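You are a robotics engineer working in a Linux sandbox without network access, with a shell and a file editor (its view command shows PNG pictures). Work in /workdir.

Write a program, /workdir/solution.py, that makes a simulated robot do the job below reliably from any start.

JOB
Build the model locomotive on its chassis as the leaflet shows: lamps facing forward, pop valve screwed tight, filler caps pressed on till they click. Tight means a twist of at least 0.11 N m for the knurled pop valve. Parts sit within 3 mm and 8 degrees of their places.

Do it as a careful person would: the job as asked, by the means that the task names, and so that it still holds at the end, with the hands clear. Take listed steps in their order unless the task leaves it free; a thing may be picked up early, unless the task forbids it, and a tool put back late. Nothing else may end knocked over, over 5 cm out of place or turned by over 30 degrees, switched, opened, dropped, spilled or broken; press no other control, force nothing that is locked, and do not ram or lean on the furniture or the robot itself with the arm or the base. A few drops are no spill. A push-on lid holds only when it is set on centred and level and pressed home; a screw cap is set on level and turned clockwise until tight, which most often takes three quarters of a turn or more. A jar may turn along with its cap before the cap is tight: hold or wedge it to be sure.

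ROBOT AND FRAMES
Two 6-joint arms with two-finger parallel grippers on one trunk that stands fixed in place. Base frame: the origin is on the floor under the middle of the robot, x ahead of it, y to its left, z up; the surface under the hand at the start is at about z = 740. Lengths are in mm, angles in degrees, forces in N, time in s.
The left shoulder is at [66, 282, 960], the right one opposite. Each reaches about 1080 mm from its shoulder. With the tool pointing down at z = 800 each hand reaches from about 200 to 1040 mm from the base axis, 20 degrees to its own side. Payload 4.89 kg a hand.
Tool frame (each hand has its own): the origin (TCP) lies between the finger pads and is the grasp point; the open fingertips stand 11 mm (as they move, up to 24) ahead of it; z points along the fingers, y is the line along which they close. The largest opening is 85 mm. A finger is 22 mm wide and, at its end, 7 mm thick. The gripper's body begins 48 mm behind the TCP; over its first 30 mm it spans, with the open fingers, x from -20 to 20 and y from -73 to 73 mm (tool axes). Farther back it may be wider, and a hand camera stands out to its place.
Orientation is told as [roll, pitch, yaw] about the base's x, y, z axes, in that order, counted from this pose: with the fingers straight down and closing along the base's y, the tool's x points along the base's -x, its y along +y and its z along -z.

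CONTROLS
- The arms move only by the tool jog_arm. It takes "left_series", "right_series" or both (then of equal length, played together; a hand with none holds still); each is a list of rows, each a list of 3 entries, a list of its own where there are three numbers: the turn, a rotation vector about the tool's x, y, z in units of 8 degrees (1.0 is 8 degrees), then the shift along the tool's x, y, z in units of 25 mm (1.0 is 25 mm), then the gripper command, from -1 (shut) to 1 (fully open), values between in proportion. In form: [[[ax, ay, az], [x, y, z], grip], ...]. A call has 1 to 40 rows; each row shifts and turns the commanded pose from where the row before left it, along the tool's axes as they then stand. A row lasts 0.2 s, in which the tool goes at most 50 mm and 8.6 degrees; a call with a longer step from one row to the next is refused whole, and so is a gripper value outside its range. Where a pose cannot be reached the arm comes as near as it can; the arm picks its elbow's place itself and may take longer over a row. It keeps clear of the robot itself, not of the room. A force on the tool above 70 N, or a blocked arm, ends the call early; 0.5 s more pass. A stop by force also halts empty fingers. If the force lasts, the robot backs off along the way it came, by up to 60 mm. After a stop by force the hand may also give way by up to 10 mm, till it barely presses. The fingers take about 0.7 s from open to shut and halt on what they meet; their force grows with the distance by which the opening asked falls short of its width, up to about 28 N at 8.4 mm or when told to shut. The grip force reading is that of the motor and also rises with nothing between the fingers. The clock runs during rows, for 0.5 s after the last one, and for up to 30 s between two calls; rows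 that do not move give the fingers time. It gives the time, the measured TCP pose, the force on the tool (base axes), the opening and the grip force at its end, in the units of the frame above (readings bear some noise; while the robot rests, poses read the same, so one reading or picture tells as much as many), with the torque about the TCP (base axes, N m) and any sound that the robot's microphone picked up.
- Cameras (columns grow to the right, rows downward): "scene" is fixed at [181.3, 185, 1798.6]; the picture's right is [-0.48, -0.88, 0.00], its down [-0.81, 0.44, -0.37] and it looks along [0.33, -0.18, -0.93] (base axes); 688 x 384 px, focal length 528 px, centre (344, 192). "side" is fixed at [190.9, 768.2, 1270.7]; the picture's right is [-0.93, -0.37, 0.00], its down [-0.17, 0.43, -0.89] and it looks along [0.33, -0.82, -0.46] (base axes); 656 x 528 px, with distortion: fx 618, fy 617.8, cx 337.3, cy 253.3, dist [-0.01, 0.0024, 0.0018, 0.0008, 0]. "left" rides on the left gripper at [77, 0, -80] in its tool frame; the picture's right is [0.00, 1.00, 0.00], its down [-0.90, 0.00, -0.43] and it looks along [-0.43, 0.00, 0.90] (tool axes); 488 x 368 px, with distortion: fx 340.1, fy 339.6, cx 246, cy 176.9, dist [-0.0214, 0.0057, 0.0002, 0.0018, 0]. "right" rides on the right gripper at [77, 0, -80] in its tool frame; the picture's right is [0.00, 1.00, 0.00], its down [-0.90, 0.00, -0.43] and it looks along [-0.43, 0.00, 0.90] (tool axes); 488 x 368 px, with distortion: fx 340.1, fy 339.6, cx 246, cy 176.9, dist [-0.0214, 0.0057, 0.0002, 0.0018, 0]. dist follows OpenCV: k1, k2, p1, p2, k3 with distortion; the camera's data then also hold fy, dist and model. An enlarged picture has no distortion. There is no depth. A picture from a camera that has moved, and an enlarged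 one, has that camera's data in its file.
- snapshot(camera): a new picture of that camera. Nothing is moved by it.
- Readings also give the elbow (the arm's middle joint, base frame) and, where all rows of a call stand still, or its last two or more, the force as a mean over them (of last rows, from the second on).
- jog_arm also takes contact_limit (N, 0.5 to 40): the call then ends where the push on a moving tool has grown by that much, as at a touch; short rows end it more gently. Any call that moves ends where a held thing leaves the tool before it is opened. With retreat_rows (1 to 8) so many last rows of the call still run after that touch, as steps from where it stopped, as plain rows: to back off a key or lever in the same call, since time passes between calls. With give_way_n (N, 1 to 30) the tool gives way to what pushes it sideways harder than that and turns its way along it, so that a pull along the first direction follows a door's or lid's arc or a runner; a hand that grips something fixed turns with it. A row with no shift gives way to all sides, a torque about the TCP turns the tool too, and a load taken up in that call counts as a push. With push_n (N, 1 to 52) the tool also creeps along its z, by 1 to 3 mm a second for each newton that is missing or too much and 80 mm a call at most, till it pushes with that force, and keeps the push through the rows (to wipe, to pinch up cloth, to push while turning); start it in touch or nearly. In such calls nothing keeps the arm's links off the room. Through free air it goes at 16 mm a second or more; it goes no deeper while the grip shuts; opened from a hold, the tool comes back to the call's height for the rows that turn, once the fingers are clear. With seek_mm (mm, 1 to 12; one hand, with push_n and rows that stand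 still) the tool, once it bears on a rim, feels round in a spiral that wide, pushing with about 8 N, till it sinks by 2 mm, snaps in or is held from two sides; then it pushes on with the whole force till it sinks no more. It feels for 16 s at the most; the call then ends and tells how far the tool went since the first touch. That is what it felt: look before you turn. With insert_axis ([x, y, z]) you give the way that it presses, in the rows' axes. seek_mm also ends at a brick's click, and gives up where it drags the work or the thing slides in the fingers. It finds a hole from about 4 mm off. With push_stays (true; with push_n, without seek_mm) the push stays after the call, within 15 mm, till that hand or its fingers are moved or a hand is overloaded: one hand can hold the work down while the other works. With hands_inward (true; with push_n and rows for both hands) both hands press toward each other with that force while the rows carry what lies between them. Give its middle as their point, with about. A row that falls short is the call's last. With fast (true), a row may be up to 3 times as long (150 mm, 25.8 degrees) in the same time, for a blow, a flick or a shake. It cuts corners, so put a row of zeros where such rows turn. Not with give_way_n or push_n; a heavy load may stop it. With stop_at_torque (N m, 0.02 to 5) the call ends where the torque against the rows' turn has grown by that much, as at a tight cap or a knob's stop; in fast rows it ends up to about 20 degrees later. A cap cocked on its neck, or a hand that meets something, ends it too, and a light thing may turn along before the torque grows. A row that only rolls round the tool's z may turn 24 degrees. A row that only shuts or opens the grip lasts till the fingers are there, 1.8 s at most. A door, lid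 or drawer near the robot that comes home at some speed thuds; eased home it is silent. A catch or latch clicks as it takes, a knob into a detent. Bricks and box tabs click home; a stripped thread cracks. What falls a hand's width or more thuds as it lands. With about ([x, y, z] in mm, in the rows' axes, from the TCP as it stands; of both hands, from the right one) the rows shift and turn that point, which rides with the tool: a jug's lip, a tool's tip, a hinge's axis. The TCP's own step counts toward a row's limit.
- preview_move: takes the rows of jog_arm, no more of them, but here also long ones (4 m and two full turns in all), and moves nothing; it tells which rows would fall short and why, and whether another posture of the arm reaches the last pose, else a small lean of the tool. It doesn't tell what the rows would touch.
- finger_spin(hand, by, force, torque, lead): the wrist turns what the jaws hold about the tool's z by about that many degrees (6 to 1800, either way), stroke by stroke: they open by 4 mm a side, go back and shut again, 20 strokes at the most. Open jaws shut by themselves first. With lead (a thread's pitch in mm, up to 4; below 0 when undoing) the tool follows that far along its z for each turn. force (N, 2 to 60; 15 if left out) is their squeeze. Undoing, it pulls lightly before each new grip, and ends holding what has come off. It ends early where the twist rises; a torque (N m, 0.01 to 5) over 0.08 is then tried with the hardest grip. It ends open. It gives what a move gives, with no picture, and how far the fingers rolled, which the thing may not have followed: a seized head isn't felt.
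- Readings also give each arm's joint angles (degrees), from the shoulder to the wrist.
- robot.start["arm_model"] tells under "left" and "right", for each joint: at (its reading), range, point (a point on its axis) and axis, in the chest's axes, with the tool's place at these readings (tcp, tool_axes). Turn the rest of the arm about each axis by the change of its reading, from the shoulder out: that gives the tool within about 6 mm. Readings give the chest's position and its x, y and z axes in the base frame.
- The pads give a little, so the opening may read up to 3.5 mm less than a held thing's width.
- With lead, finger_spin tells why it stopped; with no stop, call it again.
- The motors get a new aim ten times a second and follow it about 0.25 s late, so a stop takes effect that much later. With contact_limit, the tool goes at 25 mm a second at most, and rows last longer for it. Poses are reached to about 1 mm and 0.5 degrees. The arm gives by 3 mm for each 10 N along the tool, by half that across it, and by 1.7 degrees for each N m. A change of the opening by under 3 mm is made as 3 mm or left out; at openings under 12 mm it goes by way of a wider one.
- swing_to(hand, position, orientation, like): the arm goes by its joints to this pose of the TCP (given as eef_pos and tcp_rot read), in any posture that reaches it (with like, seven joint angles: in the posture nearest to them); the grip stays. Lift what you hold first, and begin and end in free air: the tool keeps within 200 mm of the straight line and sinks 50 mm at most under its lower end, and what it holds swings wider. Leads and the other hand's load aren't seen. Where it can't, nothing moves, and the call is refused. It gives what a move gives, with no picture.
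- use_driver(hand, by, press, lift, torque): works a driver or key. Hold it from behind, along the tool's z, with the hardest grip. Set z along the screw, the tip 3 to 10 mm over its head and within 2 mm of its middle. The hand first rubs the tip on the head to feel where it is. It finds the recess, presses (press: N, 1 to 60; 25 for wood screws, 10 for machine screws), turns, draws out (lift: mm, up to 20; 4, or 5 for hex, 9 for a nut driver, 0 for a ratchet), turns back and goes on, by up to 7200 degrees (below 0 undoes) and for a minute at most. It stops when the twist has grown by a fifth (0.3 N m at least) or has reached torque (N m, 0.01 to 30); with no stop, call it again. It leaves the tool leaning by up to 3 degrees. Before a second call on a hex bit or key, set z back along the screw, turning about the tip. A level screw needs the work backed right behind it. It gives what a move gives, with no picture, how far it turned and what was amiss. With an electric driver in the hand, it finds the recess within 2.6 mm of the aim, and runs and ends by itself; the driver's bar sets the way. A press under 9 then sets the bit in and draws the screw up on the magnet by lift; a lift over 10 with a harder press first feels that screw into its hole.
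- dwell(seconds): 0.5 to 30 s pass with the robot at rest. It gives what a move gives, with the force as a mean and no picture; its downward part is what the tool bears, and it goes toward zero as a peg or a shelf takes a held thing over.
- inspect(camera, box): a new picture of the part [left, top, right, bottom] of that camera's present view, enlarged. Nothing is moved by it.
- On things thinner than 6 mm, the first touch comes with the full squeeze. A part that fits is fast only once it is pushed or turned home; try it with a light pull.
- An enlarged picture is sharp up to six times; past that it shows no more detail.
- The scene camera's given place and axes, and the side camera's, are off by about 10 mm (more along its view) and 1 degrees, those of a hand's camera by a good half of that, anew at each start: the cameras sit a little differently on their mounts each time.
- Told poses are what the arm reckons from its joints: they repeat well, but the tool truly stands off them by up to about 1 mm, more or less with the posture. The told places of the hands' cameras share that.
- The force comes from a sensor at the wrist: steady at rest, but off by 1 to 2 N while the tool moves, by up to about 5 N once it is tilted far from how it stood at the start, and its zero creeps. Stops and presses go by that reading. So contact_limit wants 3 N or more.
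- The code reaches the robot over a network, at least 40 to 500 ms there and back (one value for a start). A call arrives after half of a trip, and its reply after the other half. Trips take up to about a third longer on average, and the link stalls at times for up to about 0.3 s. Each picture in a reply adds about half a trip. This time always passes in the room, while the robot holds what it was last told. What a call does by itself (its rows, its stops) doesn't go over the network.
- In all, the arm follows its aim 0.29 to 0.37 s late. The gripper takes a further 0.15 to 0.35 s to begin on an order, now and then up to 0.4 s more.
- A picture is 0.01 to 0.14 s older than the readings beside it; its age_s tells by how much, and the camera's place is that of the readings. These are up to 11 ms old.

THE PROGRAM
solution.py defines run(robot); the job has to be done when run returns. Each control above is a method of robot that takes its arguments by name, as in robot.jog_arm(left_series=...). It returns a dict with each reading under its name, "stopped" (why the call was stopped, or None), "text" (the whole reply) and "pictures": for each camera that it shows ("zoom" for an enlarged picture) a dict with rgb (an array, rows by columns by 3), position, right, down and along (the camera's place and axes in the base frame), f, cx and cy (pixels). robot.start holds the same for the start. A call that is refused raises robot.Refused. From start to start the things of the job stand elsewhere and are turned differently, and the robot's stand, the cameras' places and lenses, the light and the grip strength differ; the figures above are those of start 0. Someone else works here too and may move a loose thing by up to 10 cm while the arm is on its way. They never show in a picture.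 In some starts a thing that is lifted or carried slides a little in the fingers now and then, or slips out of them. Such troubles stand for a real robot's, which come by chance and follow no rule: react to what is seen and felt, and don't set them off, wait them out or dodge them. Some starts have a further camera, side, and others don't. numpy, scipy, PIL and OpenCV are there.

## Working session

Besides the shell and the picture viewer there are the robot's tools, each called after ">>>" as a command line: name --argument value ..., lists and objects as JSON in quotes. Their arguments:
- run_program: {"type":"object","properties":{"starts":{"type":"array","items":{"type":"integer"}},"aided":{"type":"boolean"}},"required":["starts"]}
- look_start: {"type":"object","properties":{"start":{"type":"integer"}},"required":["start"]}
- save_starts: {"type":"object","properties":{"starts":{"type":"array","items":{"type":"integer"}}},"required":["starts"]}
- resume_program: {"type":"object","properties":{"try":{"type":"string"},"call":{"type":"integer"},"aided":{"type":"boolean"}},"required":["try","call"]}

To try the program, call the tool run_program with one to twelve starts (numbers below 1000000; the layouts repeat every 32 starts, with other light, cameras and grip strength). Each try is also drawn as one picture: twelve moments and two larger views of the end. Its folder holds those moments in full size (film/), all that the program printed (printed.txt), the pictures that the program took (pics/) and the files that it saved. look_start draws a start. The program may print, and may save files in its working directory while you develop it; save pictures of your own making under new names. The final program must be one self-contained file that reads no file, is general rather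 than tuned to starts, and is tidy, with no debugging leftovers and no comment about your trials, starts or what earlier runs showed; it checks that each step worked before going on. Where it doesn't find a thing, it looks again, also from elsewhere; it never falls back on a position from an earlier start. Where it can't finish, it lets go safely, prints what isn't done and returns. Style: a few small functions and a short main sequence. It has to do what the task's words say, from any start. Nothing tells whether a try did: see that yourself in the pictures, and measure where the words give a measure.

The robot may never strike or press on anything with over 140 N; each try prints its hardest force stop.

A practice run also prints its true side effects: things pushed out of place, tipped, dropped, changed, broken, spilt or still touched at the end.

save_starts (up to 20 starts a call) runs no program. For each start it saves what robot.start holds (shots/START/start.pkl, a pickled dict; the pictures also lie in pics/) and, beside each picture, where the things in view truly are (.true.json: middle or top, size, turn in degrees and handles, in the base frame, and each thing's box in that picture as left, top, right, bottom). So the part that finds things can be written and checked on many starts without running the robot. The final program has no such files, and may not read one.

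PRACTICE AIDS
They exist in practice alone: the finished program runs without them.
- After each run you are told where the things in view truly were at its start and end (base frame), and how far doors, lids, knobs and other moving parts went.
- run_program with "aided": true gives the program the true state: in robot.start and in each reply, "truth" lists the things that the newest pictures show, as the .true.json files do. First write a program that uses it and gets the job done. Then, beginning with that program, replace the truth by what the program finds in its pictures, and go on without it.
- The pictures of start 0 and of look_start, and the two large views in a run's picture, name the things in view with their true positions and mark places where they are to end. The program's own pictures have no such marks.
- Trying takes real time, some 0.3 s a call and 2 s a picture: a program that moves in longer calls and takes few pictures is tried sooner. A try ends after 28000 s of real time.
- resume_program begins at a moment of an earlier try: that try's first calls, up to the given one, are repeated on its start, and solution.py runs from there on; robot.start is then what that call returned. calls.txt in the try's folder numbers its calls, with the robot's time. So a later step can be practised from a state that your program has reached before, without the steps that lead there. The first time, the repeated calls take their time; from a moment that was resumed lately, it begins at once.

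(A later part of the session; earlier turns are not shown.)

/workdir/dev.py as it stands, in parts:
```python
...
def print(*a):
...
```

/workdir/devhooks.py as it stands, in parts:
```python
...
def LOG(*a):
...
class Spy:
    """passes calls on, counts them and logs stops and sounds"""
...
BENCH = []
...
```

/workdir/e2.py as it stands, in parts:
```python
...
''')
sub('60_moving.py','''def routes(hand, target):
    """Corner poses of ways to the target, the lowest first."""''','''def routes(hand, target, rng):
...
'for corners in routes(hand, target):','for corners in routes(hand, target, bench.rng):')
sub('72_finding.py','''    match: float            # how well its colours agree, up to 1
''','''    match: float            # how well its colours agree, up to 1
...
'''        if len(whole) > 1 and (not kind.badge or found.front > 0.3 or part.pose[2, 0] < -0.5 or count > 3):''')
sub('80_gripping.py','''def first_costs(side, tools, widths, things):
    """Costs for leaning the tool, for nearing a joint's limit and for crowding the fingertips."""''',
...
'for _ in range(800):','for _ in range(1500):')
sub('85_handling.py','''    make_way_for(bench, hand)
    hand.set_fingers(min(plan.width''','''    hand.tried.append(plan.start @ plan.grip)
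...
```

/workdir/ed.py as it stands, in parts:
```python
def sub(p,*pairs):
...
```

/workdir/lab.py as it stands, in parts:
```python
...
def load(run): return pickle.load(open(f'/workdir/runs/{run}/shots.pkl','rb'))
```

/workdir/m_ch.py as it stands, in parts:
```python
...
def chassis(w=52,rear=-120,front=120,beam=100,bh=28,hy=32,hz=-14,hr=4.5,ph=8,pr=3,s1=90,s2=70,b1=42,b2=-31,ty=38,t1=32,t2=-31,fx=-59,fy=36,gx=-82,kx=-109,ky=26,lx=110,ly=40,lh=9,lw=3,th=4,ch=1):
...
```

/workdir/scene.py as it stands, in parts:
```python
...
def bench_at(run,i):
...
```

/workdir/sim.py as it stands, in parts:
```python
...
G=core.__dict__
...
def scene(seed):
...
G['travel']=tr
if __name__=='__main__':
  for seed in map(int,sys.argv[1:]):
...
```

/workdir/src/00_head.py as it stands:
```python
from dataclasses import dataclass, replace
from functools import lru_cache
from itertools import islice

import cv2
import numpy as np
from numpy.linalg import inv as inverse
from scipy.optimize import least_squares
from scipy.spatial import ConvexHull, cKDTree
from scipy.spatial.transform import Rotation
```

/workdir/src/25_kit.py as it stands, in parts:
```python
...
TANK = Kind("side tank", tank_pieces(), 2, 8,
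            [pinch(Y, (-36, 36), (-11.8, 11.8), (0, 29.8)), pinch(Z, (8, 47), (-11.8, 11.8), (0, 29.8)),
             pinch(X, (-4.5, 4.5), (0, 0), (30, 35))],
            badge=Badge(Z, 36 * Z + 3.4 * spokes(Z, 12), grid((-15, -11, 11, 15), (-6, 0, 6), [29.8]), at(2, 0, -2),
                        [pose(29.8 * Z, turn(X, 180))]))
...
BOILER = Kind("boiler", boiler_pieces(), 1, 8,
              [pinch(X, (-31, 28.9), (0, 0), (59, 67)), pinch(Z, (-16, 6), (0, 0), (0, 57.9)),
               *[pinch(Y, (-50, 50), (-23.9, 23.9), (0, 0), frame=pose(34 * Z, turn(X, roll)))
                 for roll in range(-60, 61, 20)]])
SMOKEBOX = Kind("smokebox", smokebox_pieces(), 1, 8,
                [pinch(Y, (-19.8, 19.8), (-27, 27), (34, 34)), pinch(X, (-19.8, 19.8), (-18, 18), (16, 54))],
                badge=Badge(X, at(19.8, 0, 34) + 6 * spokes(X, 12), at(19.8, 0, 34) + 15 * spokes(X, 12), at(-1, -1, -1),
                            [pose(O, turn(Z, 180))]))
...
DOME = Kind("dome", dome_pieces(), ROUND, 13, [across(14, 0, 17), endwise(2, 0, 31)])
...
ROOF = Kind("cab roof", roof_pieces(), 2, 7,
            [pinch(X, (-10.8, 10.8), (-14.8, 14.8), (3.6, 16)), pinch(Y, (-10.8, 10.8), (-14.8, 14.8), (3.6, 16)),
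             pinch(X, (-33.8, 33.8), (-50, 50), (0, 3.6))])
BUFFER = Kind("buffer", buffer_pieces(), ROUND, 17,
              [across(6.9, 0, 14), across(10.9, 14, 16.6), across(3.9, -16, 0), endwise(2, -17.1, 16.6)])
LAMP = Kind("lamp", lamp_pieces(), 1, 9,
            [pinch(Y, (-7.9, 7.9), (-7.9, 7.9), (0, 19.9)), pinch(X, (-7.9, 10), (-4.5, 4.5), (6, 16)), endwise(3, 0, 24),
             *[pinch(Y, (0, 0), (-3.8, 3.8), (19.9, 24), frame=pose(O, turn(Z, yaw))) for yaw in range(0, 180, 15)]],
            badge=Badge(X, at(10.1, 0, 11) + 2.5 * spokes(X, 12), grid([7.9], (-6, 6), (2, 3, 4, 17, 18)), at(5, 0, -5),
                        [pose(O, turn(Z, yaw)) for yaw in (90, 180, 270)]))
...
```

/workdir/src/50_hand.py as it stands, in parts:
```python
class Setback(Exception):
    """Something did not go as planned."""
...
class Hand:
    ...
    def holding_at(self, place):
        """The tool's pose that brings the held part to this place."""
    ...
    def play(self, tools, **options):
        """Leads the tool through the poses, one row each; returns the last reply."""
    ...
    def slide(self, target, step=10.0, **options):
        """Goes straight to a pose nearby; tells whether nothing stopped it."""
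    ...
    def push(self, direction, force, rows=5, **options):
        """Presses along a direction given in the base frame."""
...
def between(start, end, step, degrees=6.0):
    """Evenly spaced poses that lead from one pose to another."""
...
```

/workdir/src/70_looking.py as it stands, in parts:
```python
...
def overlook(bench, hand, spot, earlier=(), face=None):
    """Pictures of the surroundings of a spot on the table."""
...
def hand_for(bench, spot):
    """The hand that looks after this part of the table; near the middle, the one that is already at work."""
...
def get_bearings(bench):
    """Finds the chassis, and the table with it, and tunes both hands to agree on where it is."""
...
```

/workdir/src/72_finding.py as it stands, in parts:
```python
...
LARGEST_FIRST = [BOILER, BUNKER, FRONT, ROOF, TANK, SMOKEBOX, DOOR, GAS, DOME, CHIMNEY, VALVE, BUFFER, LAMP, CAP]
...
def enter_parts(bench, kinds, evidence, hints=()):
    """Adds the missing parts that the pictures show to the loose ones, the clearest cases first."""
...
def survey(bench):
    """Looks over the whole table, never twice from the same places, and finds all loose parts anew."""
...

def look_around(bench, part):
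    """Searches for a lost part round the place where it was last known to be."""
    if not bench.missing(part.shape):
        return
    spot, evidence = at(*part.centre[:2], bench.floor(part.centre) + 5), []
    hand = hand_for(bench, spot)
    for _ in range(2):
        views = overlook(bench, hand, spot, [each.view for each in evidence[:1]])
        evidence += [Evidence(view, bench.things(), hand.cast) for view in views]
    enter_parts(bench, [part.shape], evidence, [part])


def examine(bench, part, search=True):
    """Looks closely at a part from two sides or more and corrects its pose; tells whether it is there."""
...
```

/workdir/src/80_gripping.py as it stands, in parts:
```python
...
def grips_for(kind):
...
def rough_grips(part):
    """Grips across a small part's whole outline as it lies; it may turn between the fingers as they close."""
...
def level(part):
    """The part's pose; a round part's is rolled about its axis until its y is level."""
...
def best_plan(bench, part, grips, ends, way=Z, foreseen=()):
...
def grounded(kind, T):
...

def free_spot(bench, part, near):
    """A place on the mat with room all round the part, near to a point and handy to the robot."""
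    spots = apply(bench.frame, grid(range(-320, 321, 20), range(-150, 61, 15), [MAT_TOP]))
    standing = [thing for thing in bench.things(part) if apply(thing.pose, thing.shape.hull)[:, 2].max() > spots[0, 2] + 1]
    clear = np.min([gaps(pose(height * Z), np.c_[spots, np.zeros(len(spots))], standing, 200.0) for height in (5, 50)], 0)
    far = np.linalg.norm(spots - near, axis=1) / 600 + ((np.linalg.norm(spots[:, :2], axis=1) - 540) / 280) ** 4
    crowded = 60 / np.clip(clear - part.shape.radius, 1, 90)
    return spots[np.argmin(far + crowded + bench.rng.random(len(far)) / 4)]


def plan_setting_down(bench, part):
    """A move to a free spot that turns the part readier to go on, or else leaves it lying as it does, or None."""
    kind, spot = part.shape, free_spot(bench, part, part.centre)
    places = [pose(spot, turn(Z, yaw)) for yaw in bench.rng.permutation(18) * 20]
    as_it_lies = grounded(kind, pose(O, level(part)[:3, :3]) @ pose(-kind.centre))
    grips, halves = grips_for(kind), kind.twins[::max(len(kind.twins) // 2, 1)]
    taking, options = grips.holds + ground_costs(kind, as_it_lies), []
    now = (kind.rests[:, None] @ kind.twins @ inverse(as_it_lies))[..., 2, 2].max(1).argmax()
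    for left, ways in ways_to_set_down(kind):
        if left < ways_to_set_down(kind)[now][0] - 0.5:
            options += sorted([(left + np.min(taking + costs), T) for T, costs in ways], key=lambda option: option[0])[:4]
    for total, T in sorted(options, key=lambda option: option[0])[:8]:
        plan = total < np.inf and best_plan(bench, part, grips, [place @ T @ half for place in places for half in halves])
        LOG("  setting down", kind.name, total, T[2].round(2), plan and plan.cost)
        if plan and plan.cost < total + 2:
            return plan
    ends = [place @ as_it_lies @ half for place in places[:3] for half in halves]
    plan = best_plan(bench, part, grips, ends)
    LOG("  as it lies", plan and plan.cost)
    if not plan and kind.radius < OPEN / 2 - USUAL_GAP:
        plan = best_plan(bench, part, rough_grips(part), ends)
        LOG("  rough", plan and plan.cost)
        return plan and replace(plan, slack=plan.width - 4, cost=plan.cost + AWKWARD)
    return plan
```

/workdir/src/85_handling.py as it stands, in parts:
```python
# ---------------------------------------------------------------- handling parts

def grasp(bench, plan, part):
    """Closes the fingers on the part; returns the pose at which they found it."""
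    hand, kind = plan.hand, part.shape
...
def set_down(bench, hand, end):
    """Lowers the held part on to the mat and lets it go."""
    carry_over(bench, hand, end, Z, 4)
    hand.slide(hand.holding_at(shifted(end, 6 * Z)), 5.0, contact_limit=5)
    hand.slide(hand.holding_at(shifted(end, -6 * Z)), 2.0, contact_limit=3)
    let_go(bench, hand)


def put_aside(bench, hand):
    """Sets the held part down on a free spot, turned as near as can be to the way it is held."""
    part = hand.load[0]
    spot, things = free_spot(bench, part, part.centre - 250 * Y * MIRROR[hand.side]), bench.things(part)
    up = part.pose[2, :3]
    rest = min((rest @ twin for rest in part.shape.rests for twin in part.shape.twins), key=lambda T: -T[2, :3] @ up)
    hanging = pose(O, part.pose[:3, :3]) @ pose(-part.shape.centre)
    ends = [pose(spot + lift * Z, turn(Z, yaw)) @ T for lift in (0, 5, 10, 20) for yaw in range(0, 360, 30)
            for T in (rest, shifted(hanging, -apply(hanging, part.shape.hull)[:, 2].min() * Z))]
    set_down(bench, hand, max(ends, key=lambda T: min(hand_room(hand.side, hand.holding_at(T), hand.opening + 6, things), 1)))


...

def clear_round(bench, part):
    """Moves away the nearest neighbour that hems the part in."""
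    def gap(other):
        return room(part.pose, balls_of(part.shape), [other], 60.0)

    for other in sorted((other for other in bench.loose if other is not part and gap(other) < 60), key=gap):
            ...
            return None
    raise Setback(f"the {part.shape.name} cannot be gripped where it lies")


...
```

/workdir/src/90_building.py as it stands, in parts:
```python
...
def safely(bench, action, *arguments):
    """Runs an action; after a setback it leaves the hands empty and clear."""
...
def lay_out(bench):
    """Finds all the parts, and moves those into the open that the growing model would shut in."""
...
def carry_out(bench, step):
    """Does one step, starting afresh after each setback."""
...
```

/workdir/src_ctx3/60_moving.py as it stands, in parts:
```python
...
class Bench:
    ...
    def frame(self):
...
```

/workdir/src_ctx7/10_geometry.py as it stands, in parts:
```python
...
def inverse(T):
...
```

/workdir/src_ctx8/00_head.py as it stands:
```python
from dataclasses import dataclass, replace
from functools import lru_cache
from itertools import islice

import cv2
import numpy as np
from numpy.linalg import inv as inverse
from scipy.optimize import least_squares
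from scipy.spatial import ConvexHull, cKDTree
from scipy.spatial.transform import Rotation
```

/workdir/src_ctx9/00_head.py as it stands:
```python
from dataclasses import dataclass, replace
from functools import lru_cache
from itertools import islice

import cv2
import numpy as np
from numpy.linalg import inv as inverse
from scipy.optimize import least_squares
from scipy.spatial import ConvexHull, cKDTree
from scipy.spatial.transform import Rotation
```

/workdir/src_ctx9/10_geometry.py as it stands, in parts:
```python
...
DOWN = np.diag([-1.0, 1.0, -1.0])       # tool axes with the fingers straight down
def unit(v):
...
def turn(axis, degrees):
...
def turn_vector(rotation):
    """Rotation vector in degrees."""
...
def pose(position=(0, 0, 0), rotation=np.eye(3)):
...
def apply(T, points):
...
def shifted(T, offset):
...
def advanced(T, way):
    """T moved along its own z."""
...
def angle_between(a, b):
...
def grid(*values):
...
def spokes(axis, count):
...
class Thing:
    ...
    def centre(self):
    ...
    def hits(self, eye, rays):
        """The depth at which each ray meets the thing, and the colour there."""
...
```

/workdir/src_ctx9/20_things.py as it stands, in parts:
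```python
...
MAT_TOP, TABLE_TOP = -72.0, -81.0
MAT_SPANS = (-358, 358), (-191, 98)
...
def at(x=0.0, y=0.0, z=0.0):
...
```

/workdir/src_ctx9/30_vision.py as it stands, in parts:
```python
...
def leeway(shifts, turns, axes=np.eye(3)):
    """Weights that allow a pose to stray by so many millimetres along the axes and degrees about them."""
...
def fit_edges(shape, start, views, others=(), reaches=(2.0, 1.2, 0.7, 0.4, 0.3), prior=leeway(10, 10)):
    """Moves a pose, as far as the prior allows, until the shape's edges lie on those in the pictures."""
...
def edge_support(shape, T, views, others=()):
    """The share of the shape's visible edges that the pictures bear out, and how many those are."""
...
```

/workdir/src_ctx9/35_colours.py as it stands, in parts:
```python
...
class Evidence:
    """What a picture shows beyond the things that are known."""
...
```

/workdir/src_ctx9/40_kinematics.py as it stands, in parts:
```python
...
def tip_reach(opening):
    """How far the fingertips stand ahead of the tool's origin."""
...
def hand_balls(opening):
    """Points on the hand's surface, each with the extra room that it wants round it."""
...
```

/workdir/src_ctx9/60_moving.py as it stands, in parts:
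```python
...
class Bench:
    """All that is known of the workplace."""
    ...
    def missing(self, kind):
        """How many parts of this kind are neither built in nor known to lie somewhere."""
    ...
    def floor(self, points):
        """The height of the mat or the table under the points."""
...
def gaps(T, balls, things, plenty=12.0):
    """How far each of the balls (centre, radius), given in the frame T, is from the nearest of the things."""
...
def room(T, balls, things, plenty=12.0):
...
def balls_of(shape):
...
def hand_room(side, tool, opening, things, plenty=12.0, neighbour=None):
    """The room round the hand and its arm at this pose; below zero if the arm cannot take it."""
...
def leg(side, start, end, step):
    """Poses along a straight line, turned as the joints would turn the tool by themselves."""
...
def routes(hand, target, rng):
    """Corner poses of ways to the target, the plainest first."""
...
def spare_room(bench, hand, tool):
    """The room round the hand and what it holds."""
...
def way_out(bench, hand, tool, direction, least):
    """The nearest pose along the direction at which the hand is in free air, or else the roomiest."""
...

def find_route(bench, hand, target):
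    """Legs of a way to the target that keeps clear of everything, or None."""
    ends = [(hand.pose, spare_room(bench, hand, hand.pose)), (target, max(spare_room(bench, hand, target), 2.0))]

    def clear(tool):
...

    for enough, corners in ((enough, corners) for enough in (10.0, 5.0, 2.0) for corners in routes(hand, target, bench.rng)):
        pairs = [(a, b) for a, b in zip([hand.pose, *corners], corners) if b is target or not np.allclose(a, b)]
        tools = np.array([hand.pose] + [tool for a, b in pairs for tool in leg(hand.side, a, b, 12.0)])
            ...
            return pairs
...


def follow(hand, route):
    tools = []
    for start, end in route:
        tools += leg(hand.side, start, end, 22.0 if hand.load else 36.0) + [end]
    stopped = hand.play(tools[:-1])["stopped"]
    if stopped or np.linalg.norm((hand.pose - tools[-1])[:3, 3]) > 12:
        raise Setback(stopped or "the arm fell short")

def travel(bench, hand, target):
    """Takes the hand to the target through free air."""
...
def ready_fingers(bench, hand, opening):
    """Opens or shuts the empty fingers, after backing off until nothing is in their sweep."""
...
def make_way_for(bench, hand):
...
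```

```bash
cd /workdir; export OMP_NUM_THREADS=1 OPENBLAS_NUM_THREADS=1 DEVLOG=/tmp/x.log; cat > e1.py <<'E'
from ed import sub
sub('60_moving.py',
'''def find_route(bench, hand, target):
    """Legs of a way to the target that keeps clear of everything, or None."""
    ends = [(hand.pose, spare_room(bench, hand, hand.pose)), (target, max(spare_room(bench, hand, target), 2.0))]
''','''def low_route(bench, hand, target, bow):
    """Corner poses of a way, bent aside by `bow`, that carries the load just over whatever is under it.

    With them comes the harm that a fall on the way might do, which grows with the height and near the mat's rim."""
    def bottom(tool):
        return apply(tool @ hand.load[1], hand.load[0].shape.hull)[:, 2].min() - bench.frame[2, 3] - MAT_TOP

    tools, aside = [hand.pose, *leg(hand.side, hand.pose, target, 20.0)], bow * np.cross(Z, (target - hand.pose)[:3, 3])
    for k, share in enumerate(np.linspace(0, 1, len(tools))):
        tools[k] = shifted(tools[k], np.sin(np.pi * share) * aside + (0 < share < 1) * (25 - bottom(tools[k])) * Z)
        for _ in range(16 * (0 < share < 1)):
            lack = 11 - spare_room(bench, hand, tools[k])
            if lack <= 0:
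                break
            tools[k] = shifted(tools[k], (lack + 5) * Z)
    tools, steps = np.array(tools), np.arange(len(tools))
    tools[:, 2, 3] = (tools[:, 2, 3] - 30 * np.maximum(np.abs(steps - steps[:, None]) - 1, 0)).max(1)
    outward = np.abs((inverse(bench.frame) @ tools @ hand.load[1])[1:, 1, 3] - np.mean(MAT_SPANS[1])) - 110
    lengths = np.linalg.norm(np.diff(tools[:, :3, 3], axis=0), axis=1)
    return np.sum(lengths * [bottom(tool) for tool in tools[1:]] * (1 + np.maximum(outward, 0) / 20)), [*tools, target]


def find_route(bench, hand, target):
    """Legs of a way to the target that keeps clear of everything, or None."""
    ends = [(hand.pose, spare_room(bench, hand, hand.pose)), (target, max(spare_room(bench, hand, target), 2.0))]
    low = [low_route(bench, hand, target, bow) for bow in (0, -0.15, 0.15, -0.35, 0.35) if hand.load]
    low = [corners for _, corners in sorted(low, key=lambda way: way[0])]
''',
'''    for enough, corners in ((enough, corners) for enough in (10.0, 5.0, 2.0) for corners in routes(hand, target, bench.rng)):
''','''    trials = [(7.0, corners) for corners in low]
    trials += [(enough, corners) for enough in (10.0, 5.0, 2.0) for corners in routes(hand, target, bench.rng)]
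    for enough, corners in trials:
''',
'''    tools = []
    for start, end in route:
        tools += leg(hand.side, start, end, 22.0 if hand.load else 36.0) + [end]
    stopped = hand.play(tools[:-1])["stopped"]
''','''    tools, heading = [], None
    for start, end in route:
        before, heading = heading, (end - start)[:3, 3]
        if tools and angle_between(before, heading) > 40:
            tools.append(start)             # a pause, or the arm would cut the corner
        tools += leg(hand.side, start, end, 22.0 if hand.load else 36.0)
    stopped = hand.play(tools)["stopped"]
''')
sub('80_gripping.py',
'''    crowded = 60 / np.clip(clear - part.shape.radius, 1, 90)
''','''    crowded = 60 / np.clip(clear - part.shape.radius, 5, 90) + np.maximum(part.shape.radius + 5 - clear, 0)
''',
'''def plan_setting_down(bench, part):''','''def is_vacant(bench, part, T):
    """Whether the part would have room at this pose on the mat."""
    return room(shifted(T, 6 * Z), balls_of(part.shape), bench.things(part)) > 4


def plan_setting_down(bench, part):''',
'''    as_it_lies = grounded(kind, pose(O, level(part)[:3, :3]) @ pose(-kind.centre))
    grips, halves = grips_for(kind), kind.twins[::max(len(kind.twins) // 2, 1)]
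    taking,''','''    as_it_lies = grounded(kind, pose(O, level(part)[:3, :3]) @ pose(-kind.centre))
    grips, halves = grips_for(kind), kind.twins[::max(len(kind.twins) // 2, 1)]

    def plan_for(grips, T, count):
        vacant = [place @ T for place in places if is_vacant(bench, part, place @ T)][:count]
        return best_plan(bench, part, grips, [end @ half for end in vacant for half in halves]) if vacant else None

    taking,''',
'''best_plan(bench, part, grips, [place @ T @ half for place in places for half in halves])''','''plan_for(grips, T, len(places))''',
'''    ends = [place @ as_it_lies @ half for place in places[:3] for half in halves]
    plan = best_plan(bench, part, grips, ends)
''','''    plan = plan_for(grips, as_it_lies, 3)
''','''        plan = best_plan(bench, part, rough_grips(part), ends)''','''        plan = plan_for(rough_grips(part), as_it_lies, 3)''')
sub('85_handling.py',
'''    hand.slide(hand.holding_at(shifted(end, -6 * Z)), 2.0, contact_limit=3)
''','''    hand.slide(hand.holding_at(shifted(end, -6 * Z)), 2.0, contact_limit=3)
    if hand.load[0].pose[2, 3] > end[2, 3] + 10:
        raise Setback(f"something lies under the {hand.load[0].shape.name}")
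''',
'''    set_down(bench, hand, max(ends, key=lambda T: min(hand_room(hand.side, hand.holding_at(T), hand.opening + 6, things), 1)))
''','''    set_down(bench, hand, max(ends, key=lambda T: 9 * is_vacant(bench, part, T)
                              + min(hand_room(hand.side, hand.holding_at(T), hand.opening + 6, things), 1)))
''',
'''def clear_round(bench, part):
    """Moves away the nearest neighbour that hems the part in."""
''','''def drag_out(bench, part):
    """Draws a part toward open ground with the shut fingertips on top of it."""
    kind, things = part.shape, bench.things(part)

    def openness(way):
        moved = [shifted(part.pose, share * way + 6 * Z) for share in (0.3, 0.6, 1, 1.5)]
        spaces = [gaps(T, balls_of(kind), things, 25.0) for T in moved]
        return sum(space.mean() + 3 * min(space.min(), 0) for space in spaces) + way @ unit(bench.chassis.centre - part.centre) / 20

    way = max(30 * spokes(Z, 24), key=lambda way: openness(way) + bench.rng.random())
    eye = apply(part.pose, kind.balance) + 200 * Z
    rays = unit(grid(*[range(-12, 13, 3)] * 2, [-200]))
    tops = (eye + part.hits(eye, rays)[0][:, None] * rays)[np.argmin(part.hits(eye, rays)[0] / 10 - 200 * rays[:, 2] ** 2 * -1)]
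    raise NotImplementedError


def clear_round(bench, part):
    """Moves away the nearest neighbour that hems the part in."""
''')
sub('72_finding.py',
'''    """Searches for a lost part round the place where it was last known to be."""
    if not bench.missing(part.shape):
        return
    spot, evidence = at(*part.centre[:2], bench.floor(part.centre) + 5), []
    hand = hand_for(bench, spot)
    for _ in range(2):
        views = overlook(bench, hand, spot, [each.view for each in evidence[:1]])
        evidence += [Evidence(view, bench.things(), hand.cast) for view in views]
    enter_parts(bench, [part.shape], evidence, [part])
''','''    """Searches for a lost part round the place where it was last known to be, and for those that it may have shifted."""
    if not bench.missing(part.shape):
        return
    spot, views = at(*part.centre[:2], bench.floor(part.centre) + 5), []
    hand = hand_for(bench, spot)
    for _ in range(2):
        views += overlook(bench, hand, spot, views[:1])
    shifted_too = [other for other in bench.loose if has_moved(bench, other, views)]
    bench.loose = [other for other in bench.loose if other not in shifted_too]
    evidence = [Evidence(view, bench.things(), hand.cast) for view in views]
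    sought = [part, *shifted_too]
    enter_parts(bench, [kind for kind in LARGEST_FIRST if any(each.shape is kind for each in sought)], evidence, sought)
    bench.loose += [other for other in shifted_too if bench.missing(other.shape)]
''',
'''def look_around(''','''def has_moved(bench, part, views):
    """Whether the pictures show the part's place plainly and do not bear it out there."""
    others = bench.things(part)
    T = fit_edges(part.shape, part.pose, views, others, (1.2, 0.7, 0.4), leeway(1.5, 2))
    support, count = edge_support(part.shape, T, views, others)
    LOG(*["  moved?", part.shape.name, support, count] * int(count > 0 and support < 0.55))
    return count > 40 and support < 0.5


def look_around(''')
E
python3 e1.py; grep -n "shifted_too" src/72_finding.py | head -2
```

```text
167:    shifted_too = [other for other in bench.loose if has_moved(bench, other, views)]
168:    bench.loose = [other for other in bench.loose if other not in shifted_too]
```

```bash
cd /workdir; export OMP_NUM_THREADS=1 OPENBLAS_NUM_THREADS=1 DEVLOG=/tmp/x.log; python3 - <<'E'
import re
p='/workdir/src/85_handling.py'; s=open(p).read()
a=s.index('def drag_out('); b=s.index('def clear_round(')
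s=s[:a]+'''def way_to_open_ground(bench, part):
    """A short level shift that gives the part more room, rather toward the middle of the mat."""
    inward = unit(apply(bench.frame, at(0, np.mean(MAT_SPANS[1]))) - part.centre) @ bench.frame[:3, 1] * bench.frame[:3, 1]

    def merit(way):
        spaces = [gaps(shifted(part.pose, share * way + 3 * Z), balls_of(part.shape), standing_things(bench, part), 30.0)
                  for share in (0.3, 0.6, 1, 1.5)]
        return sum(space.mean() + 2 * min(space.min(), 0) for space in spaces) + way @ inward / 8 + bench.rng.random()

    return max(30 * spokes(Z, 24), key=merit)


def drag_out(bench, part):
    """Draws a part toward open ground with the shut fingertips on top of it."""
    kind, way, others = part.shape, way_to_open_ground(bench, part), bench.things(part)
    tops = apply(part.pose, kind.skin[kind.skin[:, 3:6] @ part.pose[2, :3] > 0.85, :3])
    tops = tops[np.argsort(np.linalg.norm(tops - apply(part.pose, kind.balance) - kind.radius * Z * 3, axis=1))]
    for top, yaw, side in ((top, yaw, side) for top in tops[:200:10] for side in (0, 1) for yaw in range(0, 360, 30)):
        hand, tool = bench.hands[side], pose(top + tip_reach(0) * Z, turn(Z, yaw) @ DOWN)
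        if (hand_room(hand.side, advanced(tool, -4), 0, [part]) > 0
                and all(hand_room(hand.side, shifted(tool, offset), 0, others) > 2 for offset in (O, way, 30 * Z))):
            make_way_for(bench, hand)
            ready_fingers(bench, hand, 0)
            travel(bench, hand, way_out(bench, hand, tool, Z, 15))
            hand.slide(advanced(tool, 6), 3.0, contact_limit=4)
            hand.push(-Z, DRAG[0] + 2 * kind.weight)
            LOG("  dragging", kind.name, way, hand.force)
            hand.play(between(hand.pose, shifted(hand.pose, way), 3.0), push_n=DRAG[0] + 2 * kind.weight)
            LOG("  dragged", hand.force, (hand.pose - tool)[:3, 3])
            part.pose = shifted(part.pose, way / 2)
            hand.slide(way_out(bench, hand, hand.pose, Z, 30), 6.0)
            return
    raise Setback(f"the {kind.name} cannot be got at where it lies")


'''+s[b:]
s=s.replace('''    raise Setback(f"the {part.shape.name} cannot be gripped where it lies")
''','''    return drag_out(bench, part)
''').replace('"""Moves away the nearest neighbour that hems the part in."""','"""Moves away the nearest neighbour that hems the part in, or else the part itself."""')
s=s.replace('# ---------------------------------------------------------------- handling parts\n','# ---------------------------------------------------------------- handling parts\n\nDRAG = [4.0]\n')
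open(p,'w').write(s)
from ed import sub
sub('80_gripping.py','''    standing = [thing for thing in bench.things(part) if apply(thing.pose, thing.shape.hull)[:, 2].max() > spots[0, 2] + 1]
''','''    standing = standing_things(bench, part)
''','''def free_spot(''','''def standing_things(bench, part):
    """The other things that rise above the mat."""
    return [thing for thing in bench.things(part) if apply(thing.pose, thing.shape.hull)[:, 2].max() > bench.frame[2, 3] + MAT_TOP + 1]


def free_spot(''')
E
cat > t44.py <<'E'
from core import *
exec(open('scene.py').read())
b=bench_at('024_start32',144); p=[t for t in b.loose if t.shape is BOILER][0]
print(way_to_open_ground(b,p)@b.frame[:3,:3])
t=time.time(); b.robot=Spy(b.robot)
try: drag_out(b,p)
except Exception: traceback.print_exc()
print(time.time()-t)
E
python3 t44.py; cat /tmp/x.log | cut -c1-200; cat > t45.py <<'E'
exec(open('sim.py').read().replace("if __name__=='__main__':","if 0:"))
import sys
_f=follow; ST=[]
def f_(hand,route):
    if hand.load:
        b=BENCH[0]; tools=[t for a,c in route for t in leg(hand.side,a,c,22.)]
        h=[apply(t@hand.load[1],hand.load[0].shape.hull)[:,2].min()-b.frame[2,3]-MAT_TOP for t in tools]
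        print('   %-14s legs %2d rows %2d t %.1f'%(hand.load[0].shape.name,len(route),len(tools),TT[0]),' '.join('%d'%x for x in h[::2]),flush=True)
    _f(hand,route)
G['follow']=f_
_fr=find_route; TT=[0]
def fr(*a):
    t=time.time(); r=_fr(*a); TT[0]=time.time()-t; return r
G['find_route']=fr
for seed in map(int,sys.argv[1:]):
    SEED=seed; b=scene(seed); lay_out(b)
    for step in b.steps: carry_out(b,step)
E
timeout 500 python3 t45.py 1 2>&1 | cut -c1-200 | tail -50
```

```text
[-18.09 -23.93   0.  ]
0.7597932815551758
[   1    0 #0]   dragging boiler [-23.8   18.26   0.  ] [0. 0. 0.]
[   1    0 #0]   dragged [0. 0. 0.] [-23.8   18.26  -6.  ]
   lamp           legs 20 rows 21 t 1.6 37 50 80 88 88 87 87 87 78 58 30
   side tank      legs 18 rows 22 t 1.2 25 25 32 55 85 86 94 95 95 95 95
   side tank      legs 28 rows 31 t 3.1 28 60 83 87 87 85 79 66 71 92 95 95 96 95 95 94
   filler cap     legs 33 rows 35 t 3.1 42 58 69 83 83 53 39 38 25 32 33 33 32 25 25 25 25 21
   filler cap     legs 29 rows 29 t 1.6 24 25 25 25 25 25 25 25 25 25 25 25 25 25 17
   filler cap     legs 28 rows 29 t 4.0 25 25 25 41 61 83 88 113 118 118 118 116 123 128 128
   filler cap     legs 45 rows 49 t 3.7 25 38 63 68 68 65 38 62 62 50 43 48 48 48 43 34 38 40 56 76 106 113 119 128 128
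   boiler         legs 15 rows 19 t 1.6 32 62 71 88 96 105 115 122 122 106
   smokebox       legs 40 rows 55 t 4.5 25 51 81 88 84 64 37 25 25 25 25 25 40 51 51 73 107 126 128 128 132 140 146 149 150 150 149 148
   chimney        legs 24 rows 40 t 2.1 29 64 95 107 103 97 93 72 51 31 25 44 60 77 92 116 129 143 157 166
   dome           legs 21 rows 24 t 2.2 69 99 105 105 105 95 104 134 145 156 158 164
   pop valve      legs 19 rows 25 t 3.2 35 60 84 108 113 113 99 96 104 128 152 166 166
   smokebox door  legs  9 rows 10 t 0.5 59 59 59 67 82
   gas tank       legs 21 rows 22 t 2.2 41 73 88 88 88 90 95 95 96 96 96
   coal bunker    legs 32 rows 34 t 4.2 25 25 25 25 25 25 25 25 25 48 78 85 85 91 93 120 124
   cab front      legs 13 rows 19 t 2.2 25 49 79 109 139 169 184 184 169 148
   cab roof       legs 23 rows 28 t 3.9 25 25 54 84 114 144 174 177 178 184 184 185 185 189
   buffer         legs  9 rows 10 t 0.5 24 25 25 36 47
   buffer         legs 41 rows 52 t 8.0 25 25 25 35 47 66 73 73 73 71 55 25 25 25 25 25 25 25 30 56 78 92 86 86 83 63
   lamp           legs 12 rows 16 t 2.4 57 79 100 115 115 144 147 149
   lamp           legs 24 rows 32 t 0.7 33 31 30 26 26 25 25 25 25 25 25 25 25 25 25 25
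   lamp           legs 24 rows 29 t 2.1 25 25 25 25 25 25 25 25 25 41 71 101 119 149 149
```

```bash
cd /workdir; export OMP_NUM_THREADS=1 OPENBLAS_NUM_THREADS=1 DEVLOG=/tmp/x.log; cat > x_drag.py <<'E'
def _run(robot):
    b = Bench(robot); get_bearings(b); survey(b)
    for kind in (BOILER, TANK, ROOF, LAMP, SMOKEBOX, DOME, BUFFER):
        part = [p for p in b.loose if p.shape is kind][0]
        for f in (4.0, 12.0):
            DRAG[0] = f
            if not examine(b, part): break
            before = part.pose.copy(); c = part.centre
            safely(b, drag_out, part)
            examine(b, part)
            LOG("RESULT", kind.name, f, before[2, :3], "moved", part.centre - c, turn_vector(part.pose @ inverse(before)))
E
python3 build.py x_drag.py
```

```text
2385 lines
```

>>> run_program --starts '[64,68]'

```text
start 64: the program ran to its end; ended at 967 s after 450 calls; force stops 0; side effects: none; picture: runs/025_start64/film.png
truly, at the start (base frame, mm): side tank middle [558.0, 347.0, 758.0], turned 45.0 degrees; side tank middle [379.0, 60.0, 765.0], turned 110.0 degrees; green boiler middle [656.0, 249.0, 785.0], turned -83.0 degrees; black smokebox middle [630.0, -283.0, 786.0], turned -90.0 degrees; smokebox door middle [416.0, -85.0, 768.0], turned -74.0 degrees; copper capped chimney middle [642.0, -351.0, 772.0], turned 22.0 degrees; brass dome middle [571.0, -464.0, 755.0], turned 88.0 degrees; red gas tank middle [352.0, -155.0, 751.0], turned -88.0 degrees; cab front middle [533.0, 142.0, 797.0], turned -90.0 degrees; coal bunker middle [533.0, 227.0, 797.0], turned -90.0 degrees; cab roof middle [425.0, -472.0, 753.0], turned 78.0 degrees; front buffer middle [406.0, -35.0, 756.0], turned -40.0 degrees; white head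 lamp middle [624.0, 125.0, 761.0], turned 171.0 degrees; front buffer middle [465.0, -161.0, 757.0], turned -5.0 degrees; white head lamp middle [660.0, -96.0, 761.0], turned 59.0 degrees; tank filler cap middle [501.0, 60.0, 755.0], turned -154.0 degrees
truly, at the end (base frame, mm): side tank middle [524.0, 359.0, 758.0], turned 46.0 degrees; side tank middle [378.0, 60.0, 765.0], turned 110.0 degrees; green boiler middle [656.0, 249.0, 785.0], turned -82.0 degrees; black smokebox middle [627.0, -285.0, 786.0], turned -99.0 degrees; smokebox door middle [416.0, -85.0, 768.0], turned -74.0 degrees; copper capped chimney middle [642.0, -351.0, 772.0], turned 22.0 degrees; brass dome middle [536.0, -501.0, 755.0], turned 88.0 degrees; red gas tank middle [352.0, -155.0, 751.0], turned -88.0 degrees; cab front middle [533.0, 142.0, 797.0], turned -90.0 degrees; coal bunker middle [533.0, 227.0, 797.0], turned -90.0 degrees; cab roof middle [426.0, -473.0, 753.0], turned 78.0 degrees; front buffer middle [406.0, -35.0, 756.0], turned -40.0 degrees; white head lamp middle [624.0, 125.0, 761.0], turned 171.0 degrees; front buffer middle [462.0, -188.0, 756.0], turned -2.0 degrees; white head lamp middle [667.0, -77.0, 758.0], turned -15.0 degrees; tank filler cap middle [501.0, 60.0, 755.0], turned -154.0 degrees

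start 68: the program ran to its end; ended at 225 s after 108 calls; force stops 0; side effects: none; picture: runs/025_start68/film.png
truly, at the start (base frame, mm): side tank middle [427.0, 262.0, 767.0], turned -90.0 degrees; side tank middle [415.0, 63.0, 767.0], turned 91.0 degrees; green boiler middle [456.0, 386.0, 776.0], turned -126.0 degrees; black smokebox middle [630.0, -233.0, 786.0], turned -90.0 degrees; smokebox door middle [530.0, -258.0, 777.0], turned -90.0 degrees; copper capped chimney middle [706.0, -313.0, 763.0], turned -58.0 degrees; brass dome middle [564.0, -421.0, 755.0], turned 63.0 degrees; red gas tank middle [357.0, 143.0, 751.0], turned -90.0 degrees; cab front middle [533.0, 192.0, 797.0], turned -90.0 degrees; coal bunker middle [533.0, 277.0, 797.0], turned -90.0 degrees; cab roof middle [473.0, -338.0, 765.0], turned -90.0 degrees; front buffer middle [411.0, -157.0, 756.0], turned -93.0 degrees; white head lamp middle [459.0, 141.0, 761.0], turned -24.0 degrees; front buffer middle [408.0, -94.0, 757.0], turned -130.0 degrees; white head lamp middle [622.0, -189.0, 761.0], turned 174.0 degrees; tank filler cap middle [570.0, 150.0, 755.0], turned 83.0 degrees
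truly, at the end (base frame, mm): side tank middle [427.0, 262.0, 767.0], turned -90.0 degrees; side tank middle [415.0, 63.0, 767.0], turned 91.0 degrees; green boiler middle [466.0, 411.0, 776.0], turned -126.0 degrees; black smokebox middle [630.0, -233.0, 786.0], turned -90.0 degrees; smokebox door middle [530.0, -258.0, 777.0], turned -90.0 degrees; copper capped chimney middle [706.0, -313.0, 763.0], turned -58.0 degrees; brass dome middle [564.0, -421.0, 755.0], turned 63.0 degrees; red gas tank middle [357.0, 143.0, 751.0], turned -90.0 degrees; cab front middle [533.0, 192.0, 797.0], turned -90.0 degrees; coal bunker middle [533.0, 277.0, 797.0], turned -90.0 degrees; cab roof middle [473.0, -338.0, 765.0], turned -90.0 degrees; front buffer middle [411.0, -157.0, 756.0], turned -93.0 degrees; white head lamp middle [459.0, 141.0, 761.0], turned -24.0 degrees; front buffer middle [408.0, -94.0, 757.0], turned -130.0 degrees; white head lamp middle [622.0, -189.0, 761.0], turned 174.0 degrees; tank filler cap middle [570.0, 150.0, 755.0], turned 83.0 degrees
```

```bash
cd /workdir; for r in runs/025*; do ./L $(basename $r) | grep -E "RESULT|drag|SETBACK|Error" | cut -c1-140; done
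```

```text
155#105 dragging boiler [-23.8 18.26 0. ] [-1.7 -1.5 14.3]
157#106 dragged [1.9 -7.3 15.9] [-20.29 15.55 -15.71]
190#125 RESULT boiler 4.0 [0. -0. 1.] moved [0. 0.13 0.08] [-0.02 -0.08 -0.18]
206#138 dragging boiler [-23.8 18.26 0. ] [-3.9 -3.6 22.3]
208#139 dragged [3.4 -6.8 16.6] [-21.03 15.44 -15.96]
236#155 RESULT boiler 12.0 [0. -0. 1.] moved [0.29 0.03 0.15] [0.08 -0.03 0.03]
258#169 dragging side tank [-23.8 -18.26 -0. ] [-0.6 -0.4 6.2]
260#170 dragged [2.2 1.2 6.4] [-23.07 -16.95 -0.34]
278#183 RESULT side tank 4.0 [-0. 0.01 1. ] moved [-22.01 -17.11 -0.21] [0.7 0.09 179.94]
298#197 dragging side tank [-11.48 27.72 0. ] [-2.3 -3. 15.3]
299#198 dragged [0. -1.7 15.6] [-9.82 27.63 0.3 ]
326#215 RESULT side tank 12.0 [-0. 0. 1.] moved [-11.98 28.35 0.28] [-0.06 0.23 1.16]
340#229 dragging cab roof [18.26 -23.8 0. ] [-0.7 0.8 6.9]
342#230 dragged [-0.3 1.2 2.4] [18.43 -24.48 -2.68]
355#244 RESULT cab roof 4.0 [0.12 0.02 0.99] moved [-0.37 0.06 0.22] [0.31 21.97 -178.65]
364#255 dragging cab roof [23.8 -18.26 0. ] [-1.5 1.5 12.9]
366#256 dragged [-3.1 3.8 11. ] [22.94 -17.41 -1.82]
375#267 RESULT cab roof 12.0 [-0.12 -0.02 0.99] moved [0.5 -0.81 -0.2 ] [-0.02 -0.08 0.19]
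390#278 dragging lamp [11.48 27.72 0. ] [-0.3 0.5 3.2]
392#279 dragged [0.2 0.4 0.5] [11.82 27.34 -1.09]
398#287 RESULT lamp 4.0 [-0.02 0.02 1. ] moved [8.95 17.48 -3.02] [-80.51 38.71 3.09]
415#300 dragging lamp [3.92 -29.74 0. ] [-2.7 -1.4 12.2]
418#301 dragged [0.5 0.8 0.8] [4.79 -29.92 -8.45]
433#312 RESULT lamp 12.0 [-1. -0.01 0.01] moved [1.96 -14.87 0. ] [-0. -0. 0.]
445#323 dragging smokebox [-27.72 11.48 0. ] [-1.8 0.1 10.1]
448#324 dragged [-0.6 -0.9 10.5] [-27.61 11.3 3.83]
454#332 RESULT smokebox 4.0 [-0. 0. 1.] moved [-13.86 5.74 0. ] [-0. 0. 0.]
475#346 dragging smokebox [-27.72 11.48 0. ] [-3.8 -0.6 16.8]
478#347 dragged [-1.9 -1.9 17.7] [-26.73 10.95 3.62]
492#358 RESULT smokebox 12.0 [-0.01 -0. 1. ] moved [-0.71 -0.62 0.19] [-0.42 -0.33 -2.3 ]
503#369 dragging dome [-23.8 -18.26 -0. ] [0. 0.5 3.4]
505#370 dragged [1.8 2.1 5.7] [-23.11 -17.55 -0.34]
524#384 RESULT dome 4.0 [0.01 -0.01 1. ] moved [-19.45 -15.58 0.34] [0.75 0.1 62.12]
534#395 dragging dome [-18.26 -23.8 -0. ] [-1.8 0.9 11.6]
536#396 dragged [3. 4.4 13. ] [-16.08 -22.77 -1.13]
555#410 RESULT dome 12.0 [-0. 0. 1.] moved [-15.98 -22.36 -0.3 ] [0.09 0.15 -153.38]
564#421 dragging buffer [3.92 -29.74 0. ] [-0.3 0.6 3.9]
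566#422 dragged [0. 0.6 1.6] [4.74 -29.79 -2.58]
573#430 RESULT buffer 4.0 [0.97 -0.05 0.23] moved [-0.97 -9.41 0.31] [-3.86 1.79 -4.99]
584#441 dragging buffer [3.92 -29.74 0. ] [-0.8 0.4 11.3]
586#442 dragged [0.1 -1.1 4.1] [4.36 -30.01 -6.35]
592#450 RESULT buffer 12.0 [0.97 0.02 0.22] moved [-2.49 -18.69 0.18] [1.48 -0.48 7.42]
151#106 dragging boiler [11.48 27.72 0. ] [-1.8 -2.6 14.7]
152#107 dragged [-1.6 -3.9 13.7] [10.29 27.26 0.15]
```

```bash
cd /workdir; export OMP_NUM_THREADS=1 OPENBLAS_NUM_THREADS=1 DEVLOG=/tmp/x.log; tail -4 runs/025_start68/log.txt | cut -c1-200; python3 - <<'E'
p='/workdir/src/85_handling.py'; s=open(p).read()
a=s.index('def way_to_open_ground('); b=s.index('def clear_round(')
s=s[:a]+'''def ways_to_open_ground(bench, part):
    """Short level shifts of the part, first those that give it most room and lead away from the mat's rim."""
    inward = (np.mean(MAT_SPANS[1]) - apply(inverse(bench.frame), part.centre)[1]) * bench.frame[:3, 1]

    def merit(way):
        spaces = [gaps(shifted(part.pose, share * way + 3 * Z), balls_of(part.shape), standing_things(bench, part), 30.0)
                  for share in (0.3, 0.6, 1, 1.5)]
        return sum(space.mean() + 2 * min(space.min(), 0) for space in spaces) + way @ inward / 800 + 2 * bench.rng.random()

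    return sorted(36 * spokes(Z, 24), key=merit, reverse=True)[:16]


def shove(bench, part):
    """Pushes a part toward open ground with the shut fingers, set behind it as low as there is room for."""
    middle, heights = apply(part.pose, part.shape.balance), apply(part.pose, part.shape.hull)[:, 2]
    heights, others = np.linspace(heights.min() + 2, heights.max() - 3, 6), bench.things(part)
    for way, height, yaw in product(ways_to_open_ground(bench, part), heights, range(0, 360, 90)):
        tool = pose(at(*middle[:2], height + tip_reach(0)), turn(Z, yaw + np.degrees(np.arctan2(way[1], way[0]))) @ DOWN)
        backed = [shifted(tool, -back * unit(way)) for back in range(0, 120, 2)]
        tool = next((T for T in backed if room(T, hand_balls(0), [part], 3.0) > 1.5), tool)
        for hand in bench.hands if tool is not backed[0] else ():
            if all(hand_room(hand.side, shifted(tool, offset), 0, others) > 1 for offset in (O, way, 15 * Z, 40 * Z)):
                LOG("  shove", part.shape.name, way, height - heights[0], yaw)
                make_way_for(bench, hand)
                ready_fingers(bench, hand, 0)
                travel(bench, hand, way_out(bench, hand, tool, Z, 15))
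                if hand.slide(tool, 5.0, contact_limit=6):
                    hand.slide(shifted(tool, way), 4.0, contact_limit=15)
                part.pose = shifted(part.pose, (hand.pose - tool)[:3, 3] * [1, 1, 0])
                hand.slide(shifted(hand.pose, 4 * (Z - unit(way))))
                hand.slide(way_out(bench, hand, hand.pose, Z, 30), 6.0)
                return
    raise Setback(f"the {part.shape.name} cannot be got at where it lies")


'''+s[b:]
s=s.replace('return drag_out(bench, part)','return shove(bench, part)').replace('\nDRAG = [4.0]\n','')
open(p,'w').write(s)
from ed import sub
sub('00_head.py','import islice','import islice, product')
E
sed -i 's/print(way_to_open_ground(b,p)@b.frame\[:3,:3\])/print(np.array(ways_to_open_ground(b,p))@b.frame[:3,:3])/; s/drag_out/shove/' t44.py; python3 t44.py | tail -20 | tr '\n' ' '; cat /tmp/x.log | cut -c1-200; head -5 runs/024_start32/calls.txt; grep -n "42[3-9] " runs/024_start32/calls.txt | head
```

```text
  File "solution.py", line 1209, in travel
    raise Setback("no free way for the hand")
<run_path>.Setback: no free way for the hand

[[-21.71 -28.72   0.  ]  [-28.4  -22.12   0.  ]  [-13.54 -33.36   0.  ]  [-33.16 -14.02   0.  ]  [-35.66  -4.96   0.  ]  [ -4.44 -35.72   0.  ]  [-35.72   4.44   0.  ]  [  4.96 -35.66   0.  ]  [ 14.02 -33.16   0.  ]  [ 22.12 -28.4    0.  ]  [ 28.72 -21.71   0.  ]  [-33.36  13.54   0.  ]  [ 33.36 -13.54  -0.  ]  [ 35.72  -4.44  -0.  ]  [-28.72  21.71  -0.  ]  [ 35.66   4.96  -0.  ]] 2.590465784072876 [   2    0 #0]   shove boiler [-21.92  28.56   0.  ] 44.84 90
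1 2.6 s preview_move
2 7.3 s jog_arm
3 7.6 s preview_move
4 9.2 s jog_arm
5 9.4 s inspect
423:423 791.8 s preview_move
424:424 794.5 s jog_arm
425:425 794.7 s inspect
426:426 801.9 s preview_move
427:427 803.5 s jog_arm
428:428 803.8 s inspect
429:429 804.5 s preview_move
```

```bash
cd /workdir; tail -32 runs/025_start68/log.txt | grep -vE "^\s+(\^|~)" | cut -c1-220 | tail -24; W=200 ./L 024_start39 | grep -B8 -A3 "no free way" | cut -c1-200; for d in runs/01[89]* runs/02*; do grep -c "fall short" $d/log.txt; done | tr '\n' ' '
```

```text
[ 123  144 #90]   survey 0.55 lamp 0.62 0.4 [ 159.   42.  -72.    0.    0. -102.]
[ 138  189 #98]   examined boiler left 45 0.84 0.95 0.0 [-0.4  0.9 -0.6  0.9  0.3 -0.2]
[ 150  218 #105]    < jog_arm {'contact_limit': 4} {'stopped': "stopped in row 7 (right hand): the force on the tool changed by as much as was asked; the commanded pose now lies on the row's line, as far along as the too
[ 151  220 #106]   dragging boiler [11.48 27.72  0.  ] [-1.8 -2.6 14.7]
[ 152  223 #107]   dragged [-1.6 -3.9 13.7] [10.29 27.26  0.15]
[ 170  225 #108] Traceback (most recent call last):
  File "solution.py", line 2370, in run
    try: _run(Spy(robot))
  File "solution.py", line 2384, in _run
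    examine(b, part)
  File "solution.py", line 1541, in examine
    hand, kind, evidence = hand_for(bench, part.centre), part.shape, []
  File "solution.py", line 1296, in hand_for
    return call_up(bench, max(bench.hands, key=lambda hand: MIRROR[hand.side][1] * x - 280 * is_parked(hand)))
  File "solution.py", line 1287, in call_up
    make_way_for(bench, hand)
  File "solution.py", line 1234, in make_way_for
    park(bench, *[other for other in bench.hands if other is not hand])
  File "solution.py", line 1230, in park
    travel(bench, hand, rest_pose(hand.side))
  File "solution.py", line 1209, in travel
    raise Setback("no free way for the hand")
<run_path>.Setback: no free way for the hand

919#499 in place? boiler [0.07 -0.3 0.08] 0.34
919#499 in place? boiler [0.07 -0.3 0.08] 0.34
919#499 ===== smokebox
939#507 examined smokebox right 133 0.68 0.8 1.0 [-0.8 -0.2 0.5 -0.1 0.6 0.3]
939#507 plan right cost 2.14 w 54.0 grip [5.56 0. 28.3 ] leans [(10.0), (10.0)]
945#513 last look 134 0.78 300 [0.03 -0.02 -0.2 ] [-0.5 -0.46 0.02]
947#516 gripped smokebox opening 53.6 of 54.0 miss [-0.32 0.01 -0.33 -0.01 -0.04 -0.13] F [-0.2 -0.5 1.5]
949#518 weight smokebox 2.49 [0.3 -0.3 -1.6]
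984#518 SETBACK no free way for the hand 
995#521 TESTDROP smokebox 6 of 42 [225. 3. 103.]
995#522 < jog_arm {} {'heard': 'thud'} | heard: thud
998#526 ===== smokebox
0 0 0 0 0 0 0 99 0 0 0 0 0 0 0 0 0 0 0 0 0 0 0 0 0 0 0 0 0 0 grep: runs/020_start6/log.txt: No such file or directory
grep: runs/021_start6/log.txt: No such file or directory
```

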